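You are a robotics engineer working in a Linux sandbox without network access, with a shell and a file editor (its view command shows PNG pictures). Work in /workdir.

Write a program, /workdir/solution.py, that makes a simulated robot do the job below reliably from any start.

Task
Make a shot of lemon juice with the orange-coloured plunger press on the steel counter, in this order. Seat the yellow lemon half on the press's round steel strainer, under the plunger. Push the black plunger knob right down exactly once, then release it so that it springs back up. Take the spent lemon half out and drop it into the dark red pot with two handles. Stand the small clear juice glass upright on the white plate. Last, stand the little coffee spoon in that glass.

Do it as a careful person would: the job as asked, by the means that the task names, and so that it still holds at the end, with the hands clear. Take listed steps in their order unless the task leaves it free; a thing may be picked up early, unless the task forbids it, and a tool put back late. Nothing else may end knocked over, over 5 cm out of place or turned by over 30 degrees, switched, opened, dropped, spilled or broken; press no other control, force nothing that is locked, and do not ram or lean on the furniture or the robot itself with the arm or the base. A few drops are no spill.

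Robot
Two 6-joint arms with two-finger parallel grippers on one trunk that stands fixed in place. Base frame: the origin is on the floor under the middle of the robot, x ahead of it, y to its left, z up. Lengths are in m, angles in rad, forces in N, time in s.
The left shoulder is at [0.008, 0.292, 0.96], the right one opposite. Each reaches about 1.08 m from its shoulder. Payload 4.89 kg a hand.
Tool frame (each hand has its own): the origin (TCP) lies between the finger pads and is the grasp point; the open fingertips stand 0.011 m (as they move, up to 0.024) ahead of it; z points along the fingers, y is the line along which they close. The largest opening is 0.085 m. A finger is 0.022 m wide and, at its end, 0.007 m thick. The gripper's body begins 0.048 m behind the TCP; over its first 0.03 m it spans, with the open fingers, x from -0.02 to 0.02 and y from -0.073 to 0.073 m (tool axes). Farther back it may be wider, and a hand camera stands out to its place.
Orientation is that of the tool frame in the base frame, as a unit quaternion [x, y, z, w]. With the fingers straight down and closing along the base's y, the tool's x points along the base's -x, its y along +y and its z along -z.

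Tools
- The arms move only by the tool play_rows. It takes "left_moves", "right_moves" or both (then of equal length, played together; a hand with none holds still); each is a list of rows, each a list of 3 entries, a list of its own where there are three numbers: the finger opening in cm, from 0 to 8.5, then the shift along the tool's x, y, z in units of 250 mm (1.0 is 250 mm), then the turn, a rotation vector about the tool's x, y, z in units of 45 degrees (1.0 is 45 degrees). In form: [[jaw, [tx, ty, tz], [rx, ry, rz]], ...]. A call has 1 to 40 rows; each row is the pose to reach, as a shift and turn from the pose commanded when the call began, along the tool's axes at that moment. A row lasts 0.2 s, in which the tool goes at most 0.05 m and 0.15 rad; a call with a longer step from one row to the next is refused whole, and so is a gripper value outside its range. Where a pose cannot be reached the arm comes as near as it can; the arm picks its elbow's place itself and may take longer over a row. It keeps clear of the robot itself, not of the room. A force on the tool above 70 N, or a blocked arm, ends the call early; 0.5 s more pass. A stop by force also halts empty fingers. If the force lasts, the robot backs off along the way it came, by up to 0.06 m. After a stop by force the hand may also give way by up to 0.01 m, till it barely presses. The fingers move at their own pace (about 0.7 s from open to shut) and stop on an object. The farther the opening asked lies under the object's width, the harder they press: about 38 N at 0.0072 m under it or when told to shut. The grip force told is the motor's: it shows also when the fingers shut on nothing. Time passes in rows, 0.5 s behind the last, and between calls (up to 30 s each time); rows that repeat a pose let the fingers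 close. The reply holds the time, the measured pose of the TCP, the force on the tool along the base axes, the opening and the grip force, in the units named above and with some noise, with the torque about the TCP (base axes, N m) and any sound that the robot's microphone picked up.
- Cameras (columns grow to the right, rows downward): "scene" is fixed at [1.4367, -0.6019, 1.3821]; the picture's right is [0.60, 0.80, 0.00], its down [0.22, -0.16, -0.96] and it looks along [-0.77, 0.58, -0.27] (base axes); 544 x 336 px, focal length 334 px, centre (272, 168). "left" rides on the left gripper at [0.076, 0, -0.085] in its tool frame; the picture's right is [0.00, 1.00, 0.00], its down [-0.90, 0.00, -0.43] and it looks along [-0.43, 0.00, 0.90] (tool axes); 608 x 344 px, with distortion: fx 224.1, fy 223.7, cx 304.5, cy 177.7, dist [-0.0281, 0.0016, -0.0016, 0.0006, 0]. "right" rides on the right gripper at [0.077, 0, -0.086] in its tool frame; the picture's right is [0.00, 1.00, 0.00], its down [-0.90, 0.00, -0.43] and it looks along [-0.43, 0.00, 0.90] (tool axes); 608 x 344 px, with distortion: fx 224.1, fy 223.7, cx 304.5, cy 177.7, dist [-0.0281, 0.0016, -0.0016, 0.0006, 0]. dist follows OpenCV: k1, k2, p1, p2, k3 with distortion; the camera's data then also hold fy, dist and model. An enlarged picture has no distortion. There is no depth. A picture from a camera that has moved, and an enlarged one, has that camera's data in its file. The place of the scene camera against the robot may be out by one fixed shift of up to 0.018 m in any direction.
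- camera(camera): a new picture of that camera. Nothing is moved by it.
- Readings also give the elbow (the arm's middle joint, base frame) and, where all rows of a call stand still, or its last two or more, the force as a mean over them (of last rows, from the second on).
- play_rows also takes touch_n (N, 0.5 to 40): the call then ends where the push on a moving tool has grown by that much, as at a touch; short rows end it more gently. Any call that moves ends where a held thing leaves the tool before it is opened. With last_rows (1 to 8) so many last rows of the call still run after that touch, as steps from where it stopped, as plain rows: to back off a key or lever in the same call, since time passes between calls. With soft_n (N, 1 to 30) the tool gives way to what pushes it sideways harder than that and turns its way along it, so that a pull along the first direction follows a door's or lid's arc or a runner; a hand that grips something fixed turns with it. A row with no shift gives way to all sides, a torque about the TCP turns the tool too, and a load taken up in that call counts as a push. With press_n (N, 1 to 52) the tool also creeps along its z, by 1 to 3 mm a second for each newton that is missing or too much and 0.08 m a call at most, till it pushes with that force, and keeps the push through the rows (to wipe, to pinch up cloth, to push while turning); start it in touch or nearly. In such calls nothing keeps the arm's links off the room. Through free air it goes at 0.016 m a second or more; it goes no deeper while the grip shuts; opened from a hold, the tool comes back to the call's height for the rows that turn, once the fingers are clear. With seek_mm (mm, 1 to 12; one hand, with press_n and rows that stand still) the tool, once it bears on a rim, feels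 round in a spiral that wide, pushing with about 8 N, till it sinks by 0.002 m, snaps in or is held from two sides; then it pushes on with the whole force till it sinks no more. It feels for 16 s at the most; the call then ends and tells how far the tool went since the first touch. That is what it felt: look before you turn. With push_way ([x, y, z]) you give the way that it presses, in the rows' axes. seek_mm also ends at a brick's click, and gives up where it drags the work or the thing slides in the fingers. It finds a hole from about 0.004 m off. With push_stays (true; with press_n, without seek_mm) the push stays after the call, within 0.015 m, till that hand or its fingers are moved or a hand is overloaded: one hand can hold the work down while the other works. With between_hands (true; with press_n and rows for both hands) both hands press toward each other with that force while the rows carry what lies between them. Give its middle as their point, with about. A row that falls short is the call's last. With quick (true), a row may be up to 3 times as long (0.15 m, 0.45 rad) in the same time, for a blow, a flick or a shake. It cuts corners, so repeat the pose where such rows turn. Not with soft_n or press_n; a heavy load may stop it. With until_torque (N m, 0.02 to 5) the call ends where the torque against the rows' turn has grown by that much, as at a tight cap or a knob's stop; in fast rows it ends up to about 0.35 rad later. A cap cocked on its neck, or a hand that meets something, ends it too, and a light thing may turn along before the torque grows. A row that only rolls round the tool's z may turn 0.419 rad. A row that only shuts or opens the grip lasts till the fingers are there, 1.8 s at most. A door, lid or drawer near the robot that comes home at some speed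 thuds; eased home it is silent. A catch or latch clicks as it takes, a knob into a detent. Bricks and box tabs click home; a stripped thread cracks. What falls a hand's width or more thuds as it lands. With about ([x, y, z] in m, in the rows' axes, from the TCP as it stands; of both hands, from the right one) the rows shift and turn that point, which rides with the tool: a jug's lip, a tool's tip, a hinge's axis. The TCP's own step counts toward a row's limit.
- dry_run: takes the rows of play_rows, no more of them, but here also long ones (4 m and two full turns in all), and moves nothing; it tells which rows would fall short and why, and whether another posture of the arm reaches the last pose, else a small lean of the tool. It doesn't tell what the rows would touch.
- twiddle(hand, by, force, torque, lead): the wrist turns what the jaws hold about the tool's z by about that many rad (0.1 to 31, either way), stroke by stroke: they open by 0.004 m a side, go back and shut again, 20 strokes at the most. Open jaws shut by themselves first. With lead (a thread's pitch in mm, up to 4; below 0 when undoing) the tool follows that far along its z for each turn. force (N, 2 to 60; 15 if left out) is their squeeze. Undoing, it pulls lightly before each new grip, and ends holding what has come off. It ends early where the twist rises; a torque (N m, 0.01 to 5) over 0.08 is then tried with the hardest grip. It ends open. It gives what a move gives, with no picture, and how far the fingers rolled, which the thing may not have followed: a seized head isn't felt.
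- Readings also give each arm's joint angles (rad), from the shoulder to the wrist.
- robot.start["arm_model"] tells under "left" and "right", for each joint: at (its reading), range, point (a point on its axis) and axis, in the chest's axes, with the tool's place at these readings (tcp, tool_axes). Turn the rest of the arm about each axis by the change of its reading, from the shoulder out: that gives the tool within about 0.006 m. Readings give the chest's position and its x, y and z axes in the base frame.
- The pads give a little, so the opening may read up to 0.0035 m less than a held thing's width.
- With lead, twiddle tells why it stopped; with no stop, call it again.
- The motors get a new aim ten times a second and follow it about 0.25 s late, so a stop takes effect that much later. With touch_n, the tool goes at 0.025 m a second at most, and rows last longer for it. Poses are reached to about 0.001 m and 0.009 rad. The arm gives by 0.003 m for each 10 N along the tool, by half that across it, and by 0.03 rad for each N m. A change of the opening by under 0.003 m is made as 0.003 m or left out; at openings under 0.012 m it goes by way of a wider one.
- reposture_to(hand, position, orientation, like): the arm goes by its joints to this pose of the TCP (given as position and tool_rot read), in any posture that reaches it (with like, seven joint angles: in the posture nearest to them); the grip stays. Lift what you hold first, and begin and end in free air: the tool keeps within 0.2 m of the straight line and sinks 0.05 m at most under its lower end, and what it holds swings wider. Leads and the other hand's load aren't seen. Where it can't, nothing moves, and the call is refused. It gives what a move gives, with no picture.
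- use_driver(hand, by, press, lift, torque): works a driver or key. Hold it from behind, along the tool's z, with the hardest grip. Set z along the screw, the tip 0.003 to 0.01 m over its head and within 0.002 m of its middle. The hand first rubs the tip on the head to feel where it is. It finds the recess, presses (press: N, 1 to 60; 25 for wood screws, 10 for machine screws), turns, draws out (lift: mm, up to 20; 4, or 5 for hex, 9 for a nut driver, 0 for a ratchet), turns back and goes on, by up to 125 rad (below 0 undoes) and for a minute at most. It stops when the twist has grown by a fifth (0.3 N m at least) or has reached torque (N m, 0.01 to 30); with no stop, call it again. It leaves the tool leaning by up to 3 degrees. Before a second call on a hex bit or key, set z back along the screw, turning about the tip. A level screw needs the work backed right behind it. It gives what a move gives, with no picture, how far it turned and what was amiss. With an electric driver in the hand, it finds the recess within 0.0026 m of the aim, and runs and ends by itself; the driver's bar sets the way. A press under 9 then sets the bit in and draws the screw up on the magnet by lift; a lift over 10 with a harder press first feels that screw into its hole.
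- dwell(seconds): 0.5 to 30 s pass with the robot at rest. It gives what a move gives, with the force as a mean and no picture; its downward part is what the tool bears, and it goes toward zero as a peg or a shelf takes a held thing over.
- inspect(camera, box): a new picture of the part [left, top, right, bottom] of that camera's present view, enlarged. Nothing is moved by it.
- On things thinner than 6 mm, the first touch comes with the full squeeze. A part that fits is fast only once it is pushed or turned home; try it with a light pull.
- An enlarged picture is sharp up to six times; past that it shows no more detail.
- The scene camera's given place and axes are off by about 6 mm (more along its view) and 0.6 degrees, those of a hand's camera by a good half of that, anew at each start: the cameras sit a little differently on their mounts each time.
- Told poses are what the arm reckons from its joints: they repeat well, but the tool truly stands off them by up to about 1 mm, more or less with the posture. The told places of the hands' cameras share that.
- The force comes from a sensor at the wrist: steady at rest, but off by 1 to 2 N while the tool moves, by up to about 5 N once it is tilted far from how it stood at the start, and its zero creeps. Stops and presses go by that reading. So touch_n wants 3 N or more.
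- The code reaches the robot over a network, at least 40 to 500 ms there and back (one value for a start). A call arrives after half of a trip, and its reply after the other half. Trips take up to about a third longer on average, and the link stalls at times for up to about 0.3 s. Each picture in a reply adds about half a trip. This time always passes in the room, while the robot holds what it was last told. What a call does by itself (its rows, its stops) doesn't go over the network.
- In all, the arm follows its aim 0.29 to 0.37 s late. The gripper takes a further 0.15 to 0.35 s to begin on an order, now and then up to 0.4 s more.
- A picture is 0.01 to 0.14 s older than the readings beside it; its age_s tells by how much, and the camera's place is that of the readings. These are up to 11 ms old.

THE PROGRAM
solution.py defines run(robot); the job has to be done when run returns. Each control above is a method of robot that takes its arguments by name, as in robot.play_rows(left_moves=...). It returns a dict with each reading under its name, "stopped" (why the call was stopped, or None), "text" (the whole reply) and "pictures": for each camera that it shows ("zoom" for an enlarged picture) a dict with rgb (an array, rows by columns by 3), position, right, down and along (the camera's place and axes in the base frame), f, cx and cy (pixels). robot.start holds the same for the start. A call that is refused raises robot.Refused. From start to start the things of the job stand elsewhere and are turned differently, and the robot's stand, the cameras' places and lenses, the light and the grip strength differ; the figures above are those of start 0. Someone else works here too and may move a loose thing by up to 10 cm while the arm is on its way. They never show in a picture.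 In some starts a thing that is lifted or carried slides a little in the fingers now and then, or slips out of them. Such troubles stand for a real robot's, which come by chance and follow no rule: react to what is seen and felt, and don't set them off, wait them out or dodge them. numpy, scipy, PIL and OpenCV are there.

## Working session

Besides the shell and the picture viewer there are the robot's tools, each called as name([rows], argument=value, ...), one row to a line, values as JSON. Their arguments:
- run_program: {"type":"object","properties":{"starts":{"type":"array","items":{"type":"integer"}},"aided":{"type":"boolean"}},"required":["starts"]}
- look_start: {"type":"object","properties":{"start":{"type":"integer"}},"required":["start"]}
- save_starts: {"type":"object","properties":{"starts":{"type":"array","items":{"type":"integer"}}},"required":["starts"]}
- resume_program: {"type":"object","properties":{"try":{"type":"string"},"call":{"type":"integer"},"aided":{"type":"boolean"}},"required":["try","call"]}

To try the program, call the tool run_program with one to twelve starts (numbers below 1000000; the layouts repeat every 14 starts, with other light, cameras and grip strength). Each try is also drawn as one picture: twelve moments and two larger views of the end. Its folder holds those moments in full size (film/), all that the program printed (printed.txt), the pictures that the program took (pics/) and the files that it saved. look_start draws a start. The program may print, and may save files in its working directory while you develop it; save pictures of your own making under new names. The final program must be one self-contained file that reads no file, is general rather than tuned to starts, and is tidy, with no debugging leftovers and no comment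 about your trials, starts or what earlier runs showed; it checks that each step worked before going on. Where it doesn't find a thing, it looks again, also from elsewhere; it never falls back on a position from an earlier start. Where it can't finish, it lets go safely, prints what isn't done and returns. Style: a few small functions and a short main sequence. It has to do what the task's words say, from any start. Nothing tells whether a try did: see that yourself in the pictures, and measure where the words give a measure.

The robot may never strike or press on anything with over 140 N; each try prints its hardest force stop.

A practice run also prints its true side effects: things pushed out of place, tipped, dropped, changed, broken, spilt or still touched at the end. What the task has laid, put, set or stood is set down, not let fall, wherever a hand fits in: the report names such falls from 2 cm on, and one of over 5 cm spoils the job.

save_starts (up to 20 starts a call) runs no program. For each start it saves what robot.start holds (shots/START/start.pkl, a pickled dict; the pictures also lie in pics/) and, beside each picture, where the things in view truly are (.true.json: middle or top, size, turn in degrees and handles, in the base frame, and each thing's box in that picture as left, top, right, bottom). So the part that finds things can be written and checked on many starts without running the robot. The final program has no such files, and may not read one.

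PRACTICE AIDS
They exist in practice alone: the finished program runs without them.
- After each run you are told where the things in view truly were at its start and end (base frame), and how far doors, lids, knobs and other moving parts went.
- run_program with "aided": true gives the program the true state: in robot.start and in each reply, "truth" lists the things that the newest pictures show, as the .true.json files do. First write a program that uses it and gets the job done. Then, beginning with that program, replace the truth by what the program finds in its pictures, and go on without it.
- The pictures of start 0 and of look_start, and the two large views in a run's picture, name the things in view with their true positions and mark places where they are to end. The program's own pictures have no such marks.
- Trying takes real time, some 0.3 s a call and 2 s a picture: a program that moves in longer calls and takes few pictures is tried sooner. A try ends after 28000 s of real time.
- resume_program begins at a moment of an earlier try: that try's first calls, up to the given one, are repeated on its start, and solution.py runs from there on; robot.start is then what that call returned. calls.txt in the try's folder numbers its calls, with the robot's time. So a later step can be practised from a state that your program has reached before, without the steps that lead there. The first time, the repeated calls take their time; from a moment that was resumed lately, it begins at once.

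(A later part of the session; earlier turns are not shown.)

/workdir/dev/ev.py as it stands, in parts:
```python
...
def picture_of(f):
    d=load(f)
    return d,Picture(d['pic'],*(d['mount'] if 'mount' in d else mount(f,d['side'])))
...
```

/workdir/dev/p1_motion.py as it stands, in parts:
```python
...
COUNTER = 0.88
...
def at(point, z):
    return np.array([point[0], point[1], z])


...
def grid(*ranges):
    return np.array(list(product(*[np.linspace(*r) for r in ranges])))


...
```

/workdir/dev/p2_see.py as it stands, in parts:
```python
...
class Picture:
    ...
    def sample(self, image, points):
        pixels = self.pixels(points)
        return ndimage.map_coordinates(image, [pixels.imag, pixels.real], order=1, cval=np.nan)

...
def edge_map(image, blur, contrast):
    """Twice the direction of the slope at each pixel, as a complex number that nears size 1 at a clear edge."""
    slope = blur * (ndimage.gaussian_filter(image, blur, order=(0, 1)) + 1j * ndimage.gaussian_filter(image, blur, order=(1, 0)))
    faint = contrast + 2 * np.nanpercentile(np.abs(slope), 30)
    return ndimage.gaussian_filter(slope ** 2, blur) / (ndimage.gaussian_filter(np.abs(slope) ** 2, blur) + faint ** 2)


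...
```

```bash
cd /workdir && cat dev/p4_dev.py dev/fake.py dev/ev.py dev/ds.py pk.py dev/x1.py; nproc; free -g
```

```text
# ---------------------------------------------------------------- development wrapper: logs against the truth
import pickle
NAMES = {'press': 'citrus press strainer', 'pot': 'enamel pot', 'plate': 'serving platter', 'lemon': 'lemon half',
         'glass': 'small glass', 'spoon': 'coffee spoon'}
TRUTH, LAST, COUNT, HYBRID, DUMP = {}, {}, [0], False, True
_rows, _zoom, _best, _attempt, _calibrate, _align = Arm.rows, Arm.zoom, Cell.best, attempt, Arm.calibrate, Arm.align


def true_place(name):
    t = TRUTH.get(NAMES[name])
    if t is None:
        return None
    if name == 'spoon':
        return np.r_[at(t['centre'], t['foot_top_z'][0]), t['yaw'] * DEG]
    return at(t['top'], BASE_TOP) if name == 'press' else at(t['centre'], t['foot_top_z'][0])


def dump(label, **more):
    COUNT[0] += 1
    if DUMP:
        arm = LAST['arm']
        pickle.dump(dict(pic=LAST['data'], truth=dict(TRUTH), seen=LAST['seen'], p=arm.p, R=arm.R, width=arm.width, side=arm.side, label=label,
                         mount=(arm.eye_turn @ (EYE + arm.eye_shift), EYE_AXES @ arm.eye_turn.T), **more), open(f'{COUNT[0]:03d}_{label}.pkl', 'wb'))


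def rows(arm, poses, **options):
    reply = _rows(arm, poses, **options)
    print(f"  t={reply['t']:.1f} {arm.side[0]} p={arm.p.round(4)} err={((arm.p - poses[-1][0]) * 1000).round(1)} F={arm.force.round(1)} w={arm.width} g={arm.squeeze}",
          options or '', (reply['stopped'] or '')[:90], [l for l in reply['text'].split('\n') if 'heard' in l or 'out of reach' in l] or '')
    return reply


def zoom(arm, box):
    reply = arm.robot.inspect(camera=arm.side, box=np.ravel(box).astype(int).tolist())
    for t in ([] if TRUTH else arm.robot.start.get('truth', [])) + reply.get('truth', []):
        TRUTH[t['name']] = t
    LAST.update(arm=arm, data=reply['pictures']['zoom'], seen=[t['name'] for t in reply.get('truth', [])])
    return reply['pictures']['zoom']


def logged(name, find):
    def finder(picture, spot, reach, places):
        score, place = find(picture, spot, reach, places)
        dump(name, spot=spot, reach=reach, places=dict(places), result=(score, place))
        true, note = true_place(name), ''
        if true is not None:
            there = NAMES[name] in LAST['seen'] and np.abs(true[:2] - spot[:2]).max() < reach
            error = np.linalg.norm((place - true)[:3])
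            if name == 'spoon' and np.cos(place[3] - true[3]) < 0.97:
                error += 0.1
            limit = 0.006 + 0.025 * np.linalg.norm(picture.eye - true[:3])
            note = 'WRONG' if score > 1 and error > limit else 'MISSED' if there and score <= 1 else ''
            tilt = TRUTH[NAMES[name]].get('tilt')
            note = f"err={((place - true)[:3] * 1000).round(1) if error < 0.2 else ''} {'tilt %s' % tilt if tilt else ''} {note}"
        print(f'PIC {COUNT[0]} {name} {LAST["arm"].side[0]} rng={np.linalg.norm(picture.eye - place[:3]):.2f} score={score:.2f} at={place.round(3)}', note)
        if HYBRID and ('WRONG' in note or 'MISSED' in note):
            return (1.5, true) if there else (0, place)
        return score, place
    return finder


def checked(label, check):
    def checker(picture, glass):
        result = check(picture, glass)
        dump(label, spot=glass, result=result)
        print(f'PIC {COUNT[0]} {label} {LAST["arm"].side[0]}', result)
        return result or HYBRID and (label == 'juice' or TRUTH['coffee spoon']['tilt'] > 45)
    return checker


def best(cell, way, choices, outline, flips=(False,), but=None, **more):
    arm, flipped, choice = _best(cell, way, choices, outline, flips, but, **more)
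    places, poses = {name: place for name, place in cell.places.items() if name != but}, way(*choice)
    poses = poses[:1] + route(poses, 0.04, 0.3)
    print('plan', arm.side, flipped, np.round(np.array(choice) / DEG).astype(int), 'gaps',
          distance(np.vstack([p + outline @ R.T for p, R in poses]), places).min().round(3),
          (distance(np.vstack([arm.forward(arm.inverse(pose, flipped))[2] for pose in poses]), places).min() - 0.055).round(3))
    return arm, flipped, choice


def calibrate(arm):
    if arm.width > OPEN - 0.001:
        _calibrate(arm)
        dump('fingers')
        print(f'PIC {COUNT[0]} fingers {arm.side[0]} trust={arm.eye_trust:.2f}', (1000 * EYE_AXES @ arm.eye_shift).round(1))


def align(arm, seen, known):
    _align(arm, seen, known)
    print('align', arm.side, (Rot.from_matrix(arm.eye_turn).as_rotvec() / DEG).round(2))


def attempt(cell, step):
    print('==', step.__name__)
    return _attempt(cell, step)


Arm.rows, Arm.zoom, Cell.best, Arm.calibrate, Arm.align = rows, zoom, best, calibrate, align
FINDERS = {name: logged(name, find) for name, find in FINDERS.items()}
find_press, has_juice, spoon_stands_in = FINDERS['press'], checked('juice', has_juice), checked('stood', spoon_stands_in)
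"""Kinematic stand-in for the robot: checks plans offline with the true places."""
import sys, pickle, json, numpy as np, io, contextlib, time, os, re
from scipy.spatial.transform import Rotation as Rot
ns={}
exec(''.join(open(f'/workdir/dev/{f}.py').read() for f in ('p1_motion','p2_see','p3_steps','p4_dev')),ns)
ns['DUMP']=False
class Pic:
    def __init__(s,*a): s.eye=np.zeros(3)
def finder(name):
    def find(picture,spot,reach,places):
        t=ns['true_place'](name); return (2 if np.abs(t[:2]-spot[:2]).max()<reach else 0),t
    return find
ns.update(Picture=Pic,camera_shift=lambda p:(1,np.zeros(3)),FINDERS={n:finder(n) for n in ns['NAMES']},find_press=finder('press'),has_juice=lambda *a:True,spoon_stands_in=lambda *a:True)
class Fake:
    class Refused(Exception): pass
    def __init__(s,i,jit=None):
        s.start=pickle.load(open(f'/workdir/shots/{i}/start.pkl','rb'))
        th={}
        for c in ['left','right','scene']:
            for t in json.load(open(f'/workdir/shots/{i}/pics/000_{c}.true.json'))['things']: th[t['name']]=t
        if jit: jit(th)
        s.th=th; s.start['truth']=list(th.values()); s.state=dict(s.start); s.k={a:ns['Arm'](s,a) for a in ('left','right')}; s.t=0; s.held=None; s.pics=0
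    def put(s,side,p,R,q):
        a=s.k[side]; a.p,a.R,a.q=p,R,q; a.flipped=bool(q[4]<0)
        s.state.update({side+'_position':a.p,side+'_tool_rot':Rot.from_matrix(a.R).as_quat(),side+'_joint angles':np.insert(a.q,2,0),'t':s.t})
    def reposture_to(s,hand,position,orientation,like):
        s.t+=3.4; s.put(hand,np.array(position),Rot.from_quat(orientation).as_matrix(),np.delete(like,2)); return dict(s.state)
    def play_rows(s,left_moves=None,right_moves=None,**kw):
        side='left' if left_moves else 'right'; a=s.k[side]; p0,R0=a.p,a.R; stopped=None
        for j,t,r in (left_moves or right_moves):
            p=p0+R0@np.array(t)*.25; R=R0@Rot.from_rotvec(np.array(r)*np.pi/4).as_matrix()
            assert np.linalg.norm(p-a.p)<=0.05 and Rot.from_matrix(a.R.T@R).magnitude()<=0.15
            q=a.inverse((p,R),a.flipped)
            if q is None: print('!!!unreachable',p.round(3)); q=a.q
            s.t+=max(.2,np.linalg.norm(p-a.p)/0.025*('touch_n' in kw)); s.put(side,p,R,q)
            if 'touch_n' in kw and j==0 and 1.29<p[2]<1.312: stopped='as much as was asked'; break
            if kw.get('touch_n')==4 and p[2]<0.955: stopped='as much as was asked'; break
        s.t+=.8
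        if j<5 and s.held is None and s.state[side+'_gripper_width']>j/100+0.005:
            for n,w in (('small glass',0.059),('lemon half',0.052),('coffee spoon',0.011)):
                if np.linalg.norm(s.th[n]['centre']-a.p)<0.055 and j/100<w and s.held is None: s.held=n,w,a.R.T@(s.th[n]['centre']-a.p),side
        if s.held and s.held[3]==side:
            n,w,d,_=s.held; c=a.p+a.R@d; t=s.th[n]; dz=c[2]-t['centre'][2]
            s.th[n]=dict(t,centre=c.round(4).tolist(),foot_top_z=[z+dz for z in t['foot_top_z']],tilt=60 if n=='coffee spoon' else 0)
            if j/100>w: s.held=None
        mine=s.held and s.held[3]==side
        s.state.update({side+'_gripper_width':s.held[1] if mine else j/100,side+'_grasp_force':20 if mine else 0})
        return dict(s.state,text='',stopped=stopped)
    def inspect(s,**k): s.pics+=1; return dict(pictures={'zoom':None},truth=list(s.th.values()))
    def dwell(s,**k): return dict(s.state)
os.makedirs('/tmp/fk',exist_ok=True); os.chdir('/tmp/fk')
def go(i,jit=None):
    f=Fake(i,jit); buf=io.StringIO(); t0=time.time(); ns['TRUTH'].clear()
    try:
        with contextlib.redirect_stdout(buf): ns['run'](f)
    except Exception as e:
        import traceback; traceback.print_exc()
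    out=''
    for l in buf.getvalue().split('\n'):
        if l.startswith('=='): out+=' |'
        elif l and not l.startswith(('  t=','PIC','align')): out+=' '+re.sub(r' +',' ',l.replace('plan ','').replace('gaps ','').replace('right','R').replace('left','L').replace(' False','').replace(' True','f').replace('0.0','.0'))
    print(i,'cpu',round(time.time()-t0),'t',round(f.t),'pics',f.pics,out)
if __name__=='__main__':
    for i in map(int,sys.argv[1:]): go(i)
"""ev.py name glob... : run a finder on dumped pictures and compare with the truth."""
import sys, os, time; sys.path.insert(0,'dev')
from ds import *
exec(open('dev/p1_motion.py').read()+open('dev/p2_see.py').read())
_m={}
def mount(f,side):
    key=os.path.dirname(f),side
    if key not in _m:
        _m[key]=EYE,EYE_AXES
        for g in sorted(glob.glob(key[0]+'/*.pkl')):
            e=load(g)
            if e['side']==side and e['width']>.084 and (e['pic']['f']<260 or e['label']=='fingers'):
                _m[key]=EYE+camera_shift(Picture(e['pic'],EYE,EYE_AXES))[1],EYE_AXES; break
    return _m[key]
def picture_of(f):
    d=load(f)
    return d,Picture(d['pic'],*(d['mount'] if 'mount' in d else mount(f,d['side'])))
if __name__=='__main__':
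    name=sys.argv[1]; rng=np.random.default_rng(0)
    for f in sys.argv[2:]:
        d,pic=picture_of(f); P=d['P']; t=P[name]
        uv=pic.pixels(t[:3]); vis=0<uv.real<608 and 0<uv.imag<346
        if not vis: continue
        spot=at(t[:3]+rng.uniform(-.06,.06,3),COUNTER); t0=time.time()
        s,p=FINDERS[name](pic,spot,0.13,P)
        e=(p-t)[:3]*1000
        print(f[5:],d['side'][0],'rng %.2f'%np.linalg.norm(pic.eye-t[:3]),'score %.2f'%s,'err',e.round(1),*(['yaw %.0f'%(((p[3]-t[3])/DEG+180)%360-180)] if name=='spoon' else []),'%.1fs'%(time.time()-t0),'  <<<<' if np.linalg.norm(e)>12 else '')
import pickle, glob, numpy as np, cv2
NAMES = {'press': 'citrus press strainer', 'pot': 'enamel pot', 'plate': 'serving platter', 'lemon': 'lemon half',
         'glass': 'small glass', 'spoon': 'coffee spoon'}
def load(f):
    d = pickle.load(open(f, 'rb')); d['file'] = f
    P = {}
    for n, full in NAMES.items():
        t = d['truth'].get(full)
        if t is None: continue
        if n == 'press': P[n] = np.array([*t['top'][:2], 0.892])
        elif n == 'spoon': P[n] = np.array([*t['centre'][:2], t['foot_top_z'][0], np.radians(t['yaw'])])
        else: P[n] = np.array([*t['centre'][:2], t['foot_top_z'][0]])
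    d['P'] = P
    return d
def proj(pic, pts):
    A = np.array([pic['right'], pic['down'], pic['along']])
    s = (np.asarray(pts) - pic['position']) @ A.T
    return np.array([pic['cx'], pic['cy']]) + pic['f'] * s[..., :2] / s[..., 2:]
def ring(c, r, z, n=48):
    a = np.arange(n) * 2 * np.pi / n
    return np.c_[c[0] + r * np.cos(a), c[1] + r * np.sin(a), np.full(n, z)]
def overlay(d, k=2):
    im = cv2.resize(d['pic']['rgb'], None, fx=k, fy=k, interpolation=cv2.INTER_CUBIC); P = d['P']
    rs = []
    if 'press' in P: rs += [ring(P['press'], .087, .892), ring(P['press'], .087, .88), ring(P['press'], .058, 1.04)]
    if 'plate' in P: rs += [ring(P['plate'], .107, .908)]
    if 'pot' in P: rs += [ring(P['pot'], .1, 1.0)]
    if 'lemon' in P: rs += [ring(P['lemon'], .029, P['lemon'][2])]
    if 'glass' in P: rs += [ring(P['glass'], .027, P['glass'][2], 24), ring(P['glass'], .033, P['glass'][2] + .1, 24)]
    for r in rs:
        for u, v in proj(d['pic'], r) * k:
            if abs(u) < 5000 and abs(v) < 5000: cv2.circle(im, (int(u), int(v)), 1, (255, 0, 255), -1)
    return im

_cal = {}
def calibrated(f):
    """Load with the camera's place corrected by the finger calibration of that run."""
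    import os, t_cal
    d = load(f); key = os.path.dirname(f), d['side']
    if key not in _cal:
        _cal[key] = np.zeros(3)
        for g in sorted(glob.glob(key[0] + '/*.pkl')):
            e = load(g)
            if e['side'] == key[1] and e['width'] > .084 and e['pic']['f'] < 330:
                _cal[key] = t_cal.calib(e['pic'], e['width'])[0]; break
    p = d['pic']; d['offset'] = _cal[key]; d['raw'] = dict(p)
    p['position'] = p['position'] + _cal[key] @ np.array([p['right'], p['down'], p['along']])
    return d
import sys,pickle
from PIL import Image, ImageDraw
out=sys.argv[1]; cols=int(sys.argv[2]); fs=sys.argv[3:]
W=Image.new('RGB',(608*cols,344*((len(fs)+cols-1)//cols)))
for k,f in enumerate(fs):
    im=Image.fromarray(pickle.load(open(f,'rb'))['pic']['rgb']).resize((608,344)); ImageDraw.Draw(im).text((3,3),f.replace('runs/',''),fill=(255,0,255))
    W.paste(im,(608*(k%cols),344*(k//cols)))
W.save(out)

def run(robot):
    cell = Cell(robot)
    try:
        find_the_press(cell)
        cell.search('glass')
        cell.sees('glass', [(cell.arms[1], cell.places['glass'])])
        cell.search('lemon')
        cell.search('spoon')
        true = true_place('spoon')
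        print('true spoon', true)
        def way(camera):
            along = heading(cell.places['spoon'][3])
            end = ground(cell.places['spoon'][:3] - (SPOON_LENGTH / 2 - 0.013) * along, cell.places)
            shoulder = SHOULDER * [1, -np.sign(end[1]), 1]
            outward, lean = heading(bearing(end - shoulder)), np.clip((apart(end, shoulder) - 0.87) / 0.22, 0, 0.5)
            R = Rot.from_rotvec(lean * np.cross(outward, UP)).as_matrix() @ aim(bearing(along), 90 * DEG, camera)
            pinch = end - tip_reach(0.025) * R[:, 2] + 0.012 * np.sin(lean) * UP, R
            return [moved(pinch, 0.06 * UP - 0.025 * outward), pinch, moved(pinch, 0.16 * UP - 0.08 * outward)]
        cell.places['spoon'] = true
        cell.reach('spoon', way, [(1,), (-1,)], WITHOUT_FINGERS)
    except Trouble as t:
        print('TROUBLE', t)
2
               total        used        free      shared  buff/cache   available
Mem:               3           0           3           0           0           3
Swap:              0           0           0
```

```bash
cd /workdir && ls runs | tail -40; ls runs/020_start14; grep -h "PIC" runs/020_start14/printed.txt; grep -c WRONG runs/020_*/printed.txt; grep -H "WRONG\|MISSED" runs/020_*/printed.txt | grep -v spoon
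```

```text
002_start10
002_start8
003_start10
004_start0
005_start0
006_start0
007_start0
008_start0
009_start0
009_start8
010_start0
011_start0
012_start0
012_start8
013_start0
014_start1
015_start0
015_start1
015_start8
016_start2
016_start3
017_start3
018_start3
019_start3
020_start14
020_start15
020_start16
020_start17
020_start18
020_start19
020_start20
020_start21
020_start23
020_start24
020_start26
020_start27
001_fingers.pkl
002_fingers.pkl
003_press.pkl
004_press.pkl
005_press.pkl
006_press.pkl
007_plate.pkl
008_plate.pkl
009_plate.pkl
010_plate.pkl
011_pot.pkl
012_pot.pkl
013_pot.pkl
014_pot.pkl
015_fingers.pkl
016_press.pkl
017_glass.pkl
018_press.pkl
019_press.pkl
020_glass.pkl
021_glass.pkl
022_lemon.pkl
023_lemon.pkl
024_lemon.pkl
025_lemon.pkl
026_spoon.pkl
027_spoon.pkl
028_spoon.pkl
029_spoon.pkl
030_fingers.pkl
031_spoon.pkl
calls.txt
film
film.png
pics
printed.txt
solution.py
PIC 1 fingers r trust=0.36 [-0.6  3.2 -3.6]
PIC 2 fingers l trust=0.41 [-2.5 -1.5 -3.9]
PIC 3 press r rng=0.68 score=0.26 at=[ 0.807 -0.629  0.892] err=  
PIC 4 press r rng=0.80 score=0.23 at=[ 1.029 -0.41   0.892] err=  
PIC 5 press r rng=0.83 score=1.97 at=[0.879 0.033 0.892] err=[-0.8 -7.3  0. ]  
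PIC 6 press l rng=0.76 score=0.04 at=[0.918 0.138 0.892] err=[37.7 97.6  0. ]  
PIC 7 plate r rng=0.66 score=0.79 at=[ 0.761 -0.629  0.88 ] err=  
PIC 8 plate r rng=0.65 score=1.90 at=[ 0.738 -0.175  0.88 ] err=[-1.1 -8.2  0. ]  
PIC 9 plate l rng=0.66 score=0.72 at=[0.668 0.082 0.88 ] err=  
PIC 10 plate l rng=0.69 score=0.43 at=[0.874 0.423 0.88 ] err=  
PIC 11 pot r rng=0.72 score=0.34 at=[ 0.836 -0.67   0.88 ] err=  
PIC 12 pot r rng=0.58 score=0.49 at=[ 0.656 -0.232  0.88 ] err=  
PIC 13 pot l rng=0.70 score=0.24 at=[0.665 0.018 0.88 ] err=  
PIC 14 pot l rng=0.62 score=2.50 at=[0.778 0.432 0.88 ] err=[ 3.6 -2.4  0. ]  
PIC 15 fingers l trust=0.55 [-2.5 -1.3 -3.9]
PIC 16 press l rng=0.31 score=2.35 at=[0.881 0.04  0.892] err=[1.3 0.2 0. ]  
PIC 17 glass l rng=0.35 score=1.18 at=[0.941 0.049 0.892] err=[18.1 -0.7  0. ]  WRONG
PIC 18 press r rng=0.84 score=1.85 at=[0.879 0.033 0.892] err=[-0.7 -6.7  0. ]  
PIC 19 press l rng=0.80 score=1.70 at=[0.885 0.035 0.892] err=[ 4.8 -5.3  0. ]  
PIC 20 glass r rng=0.86 score=1.49 at=[0.917 0.044 0.892] err=[-6.4 -6.4  0. ]  
PIC 21 glass l rng=0.80 score=1.35 at=[0.91  0.064 0.892] err=[-12.9  13.6   0. ]  
PIC 22 lemon r rng=0.64 score=0.02 at=[ 0.757 -0.59   0.88 ] err=  
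PIC 23 lemon r rng=0.63 score=2.82 at=[ 0.745 -0.206  0.889] err=[ 0.7 -0.5  0. ]  
PIC 24 lemon l rng=0.72 score=0.00 at=[0.857 0.023 1.034] err=  
PIC 25 lemon l rng=0.55 score=0.01 at=[0.674 0.367 0.88 ] err=  
PIC 26 spoon r rng=0.65 score=2.74 at=[ 0.803 -0.528  0.88   0.   ] err=  WRONG
PIC 27 spoon r rng=0.63 score=2.39 at=[ 0.792 -0.265  0.907  3.822] err=  WRONG
PIC 28 spoon l rng=0.68 score=2.47 at=[0.631 0.027 0.88  1.728] err=  WRONG
PIC 29 spoon l rng=0.69 score=2.40 at=[0.864 0.323 0.88  2.827] err=  WRONG
PIC 30 fingers r trust=0.45 [-0.5  3.4 -3.2]
PIC 31 spoon r rng=0.19 score=2.61 at=[ 0.727 -0.533  0.88   3.246] err=  WRONG
runs/020_start14/printed.txt:6
runs/020_start15/printed.txt:3
runs/020_start16/printed.txt:4
runs/020_start17/printed.txt:4
runs/020_start18/printed.txt:5
runs/020_start19/printed.txt:4
runs/020_start20/printed.txt:4
runs/020_start21/printed.txt:3
runs/020_start23/printed.txt:4
runs/020_start24/printed.txt:4
runs/020_start26/printed.txt:5
runs/020_start27/printed.txt:4
runs/020_start14/printed.txt:PIC 17 glass l rng=0.35 score=1.18 at=[0.941 0.049 0.892] err=[18.1 -0.7  0. ]  WRONG
```

```bash
cd /workdir && python pk.py /tmp/a.png 3 runs/020_start*/031_spoon.pkl 2>&1 | tail -3; ls runs/020_start*/*spoon*.pkl | wc -l;  ls runs/020_start*/03*
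```

```text
60
runs/020_start14/030_fingers.pkl
runs/020_start14/031_spoon.pkl
runs/020_start15/030_fingers.pkl
runs/020_start15/031_spoon.pkl
runs/020_start16/030_fingers.pkl
runs/020_start16/031_spoon.pkl
runs/020_start17/030_fingers.pkl
runs/020_start17/031_spoon.pkl
runs/020_start18/030_fingers.pkl
runs/020_start18/031_spoon.pkl
runs/020_start19/030_fingers.pkl
runs/020_start19/031_spoon.pkl
runs/020_start20/030_fingers.pkl
runs/020_start20/031_spoon.pkl
runs/020_start21/030_fingers.pkl
runs/020_start21/031_spoon.pkl
runs/020_start23/030_fingers.pkl
runs/020_start23/031_spoon.pkl
runs/020_start24/030_fingers.pkl
runs/020_start24/031_spoon.pkl
runs/020_start26/030_fingers.pkl
runs/020_start26/031_spoon.pkl
runs/020_start27/030_fingers.pkl
runs/020_start27/031_spoon.pkl
```

View /tmp/a.png

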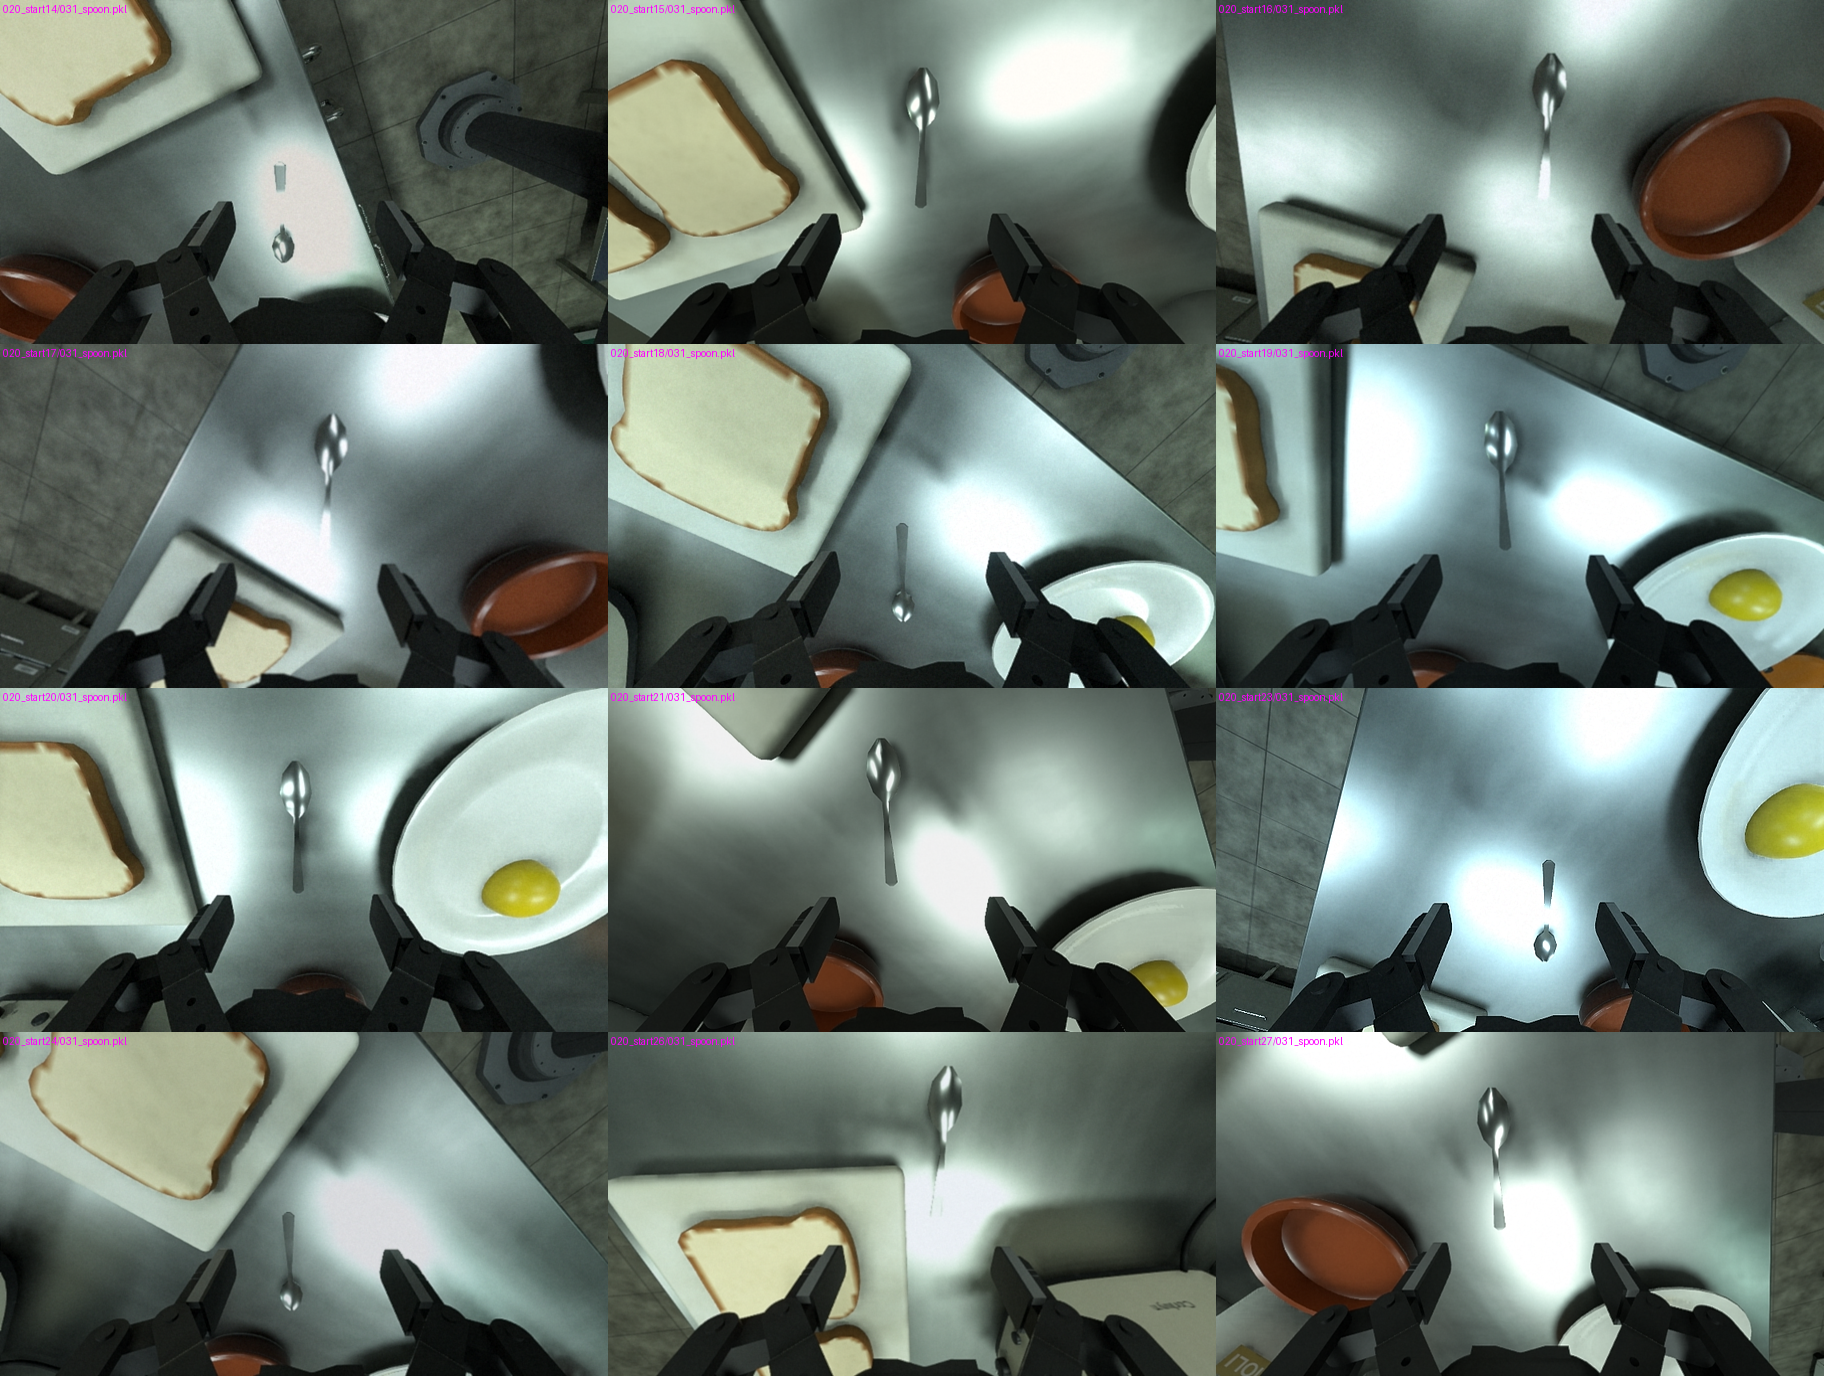

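```bash
cd /workdir && python pk.py /tmp/b.png 3 runs/020_start*/026_spoon.pkl 2>&1 | tail -3
```

```text
(no output)
```

View /tmp/b.png

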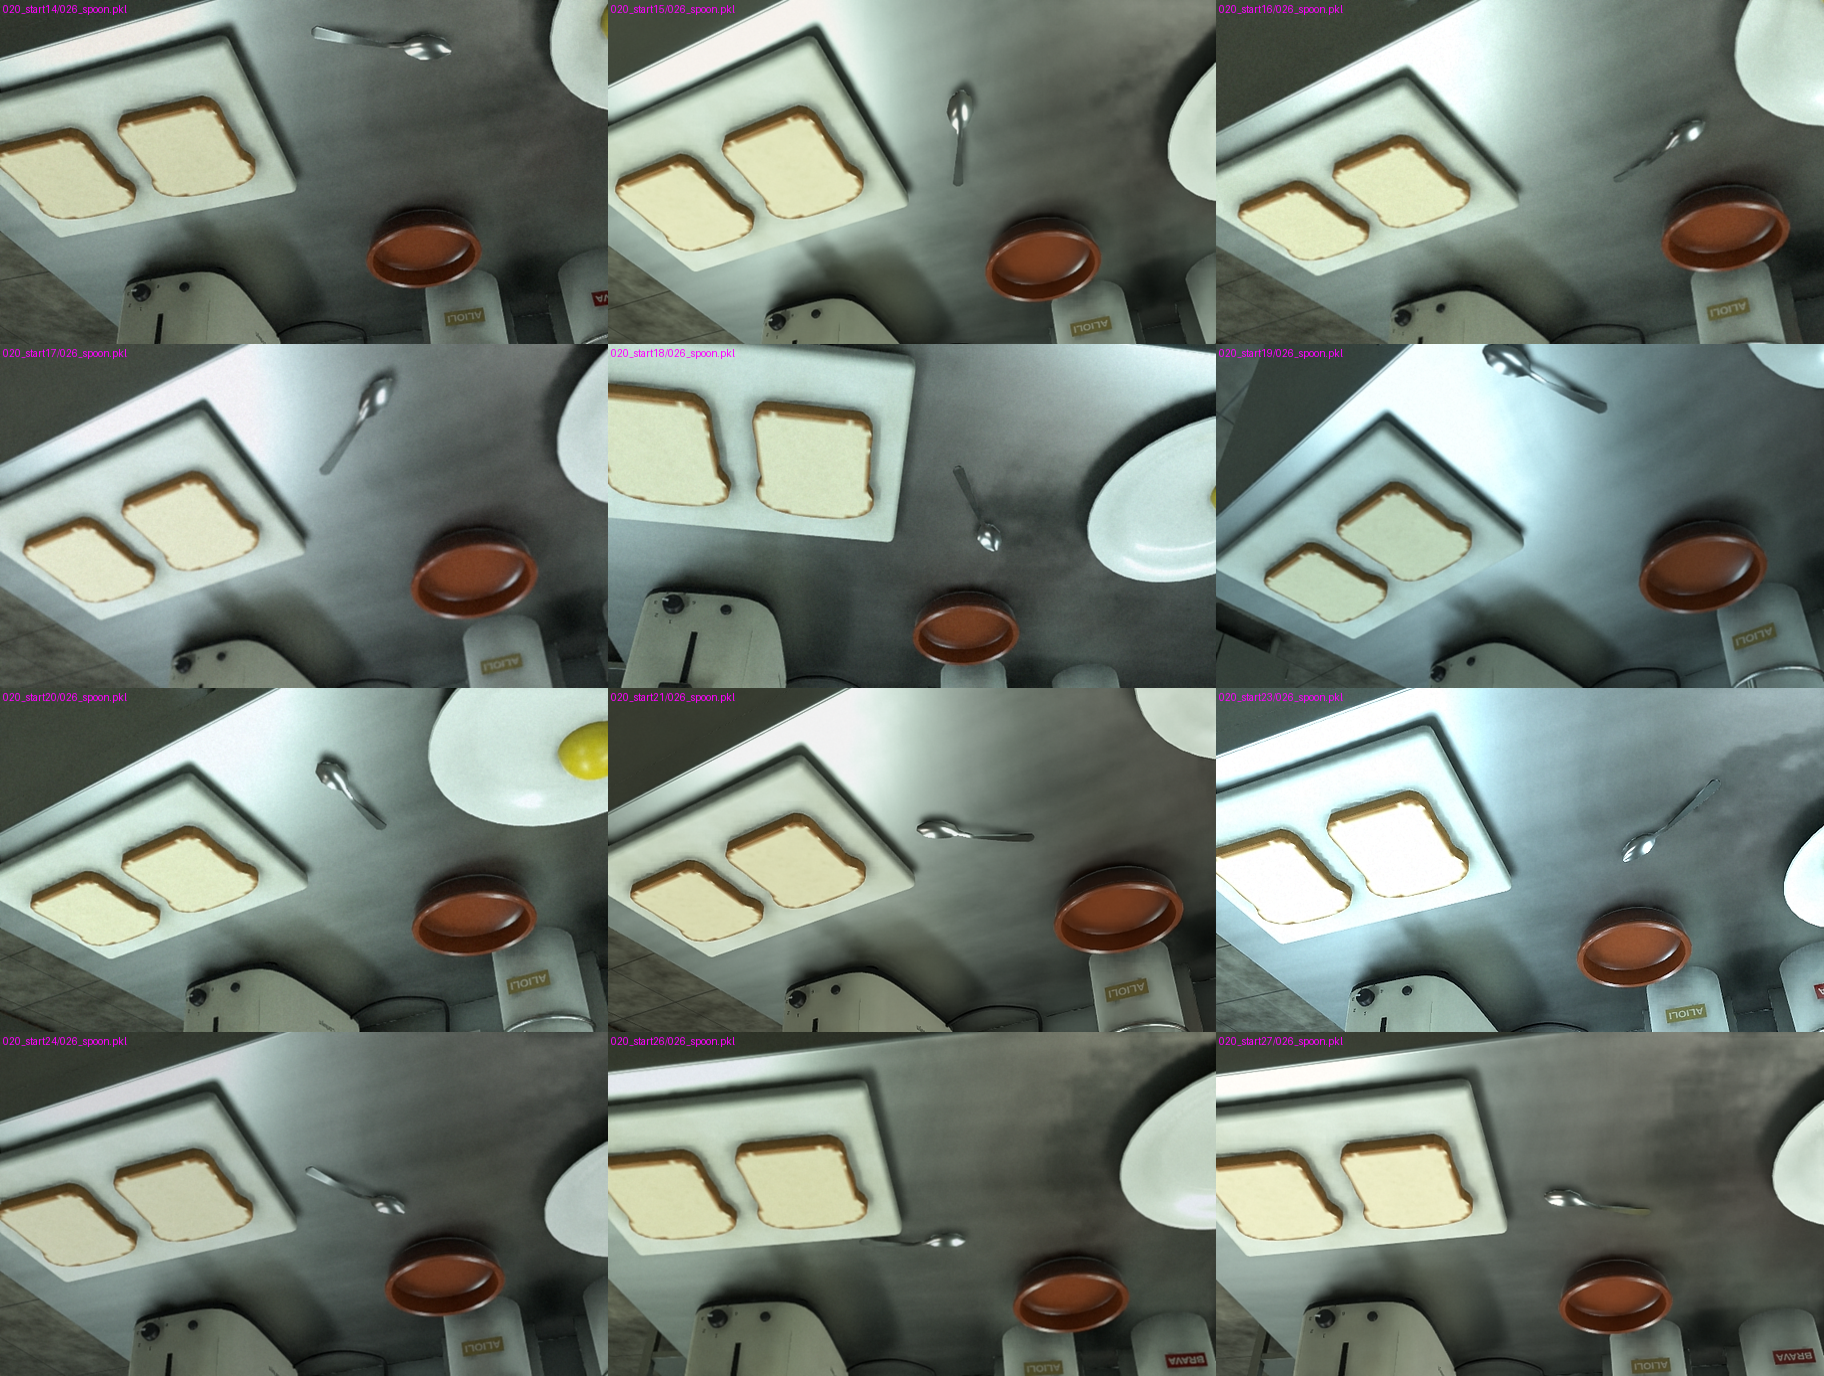

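```bash
cd /workdir && cat > dev/sp1.py <<'E'
import sys; sys.path.insert(0,'dev')
from ev import *
import warnings; warnings.filterwarnings('ignore')
fs=sys.argv[2:]
tiles=[]
for f in fs:
    d,pic=picture_of(f); t=d['P']['spoon']; spot=at(t,COUNTER); step=0.001; half=130
    span=(-half*step,half*step,2*half+1)
    floor=(spot+grid(span,span,(0,0,1))).reshape(span[2],span[2],3).swapaxes(0,1)
    L=pic.sample(pic.light,floor)
    e=np.nan_to_num(edge_map(L,1.0,0.02))
    a=np.nan_to_num(np.exp(L)-10).clip(0,255).astype(np.uint8)
    hsv=np.dstack([(np.angle(e)/np.pi*90+90),np.full(e.shape,255),np.abs(e)*255]).astype(np.uint8)
    tiles.append(np.hstack([np.dstack([a]*3),cv2.cvtColor(hsv,cv2.COLOR_HSV2BGR)]))
while len(tiles)%3: tiles.append(tiles[0]*0)
cv2.imwrite(sys.argv[1],np.vstack([np.hstack(tiles[i:i+3]) for i in range(0,len(tiles),3)]))
E
python dev/sp1.py /tmp/a.png runs/020_start*/026_spoon.pkl runs/020_start{14,16,17,23,24,26}/031_spoon.pkl
```

```text
(no output)
```

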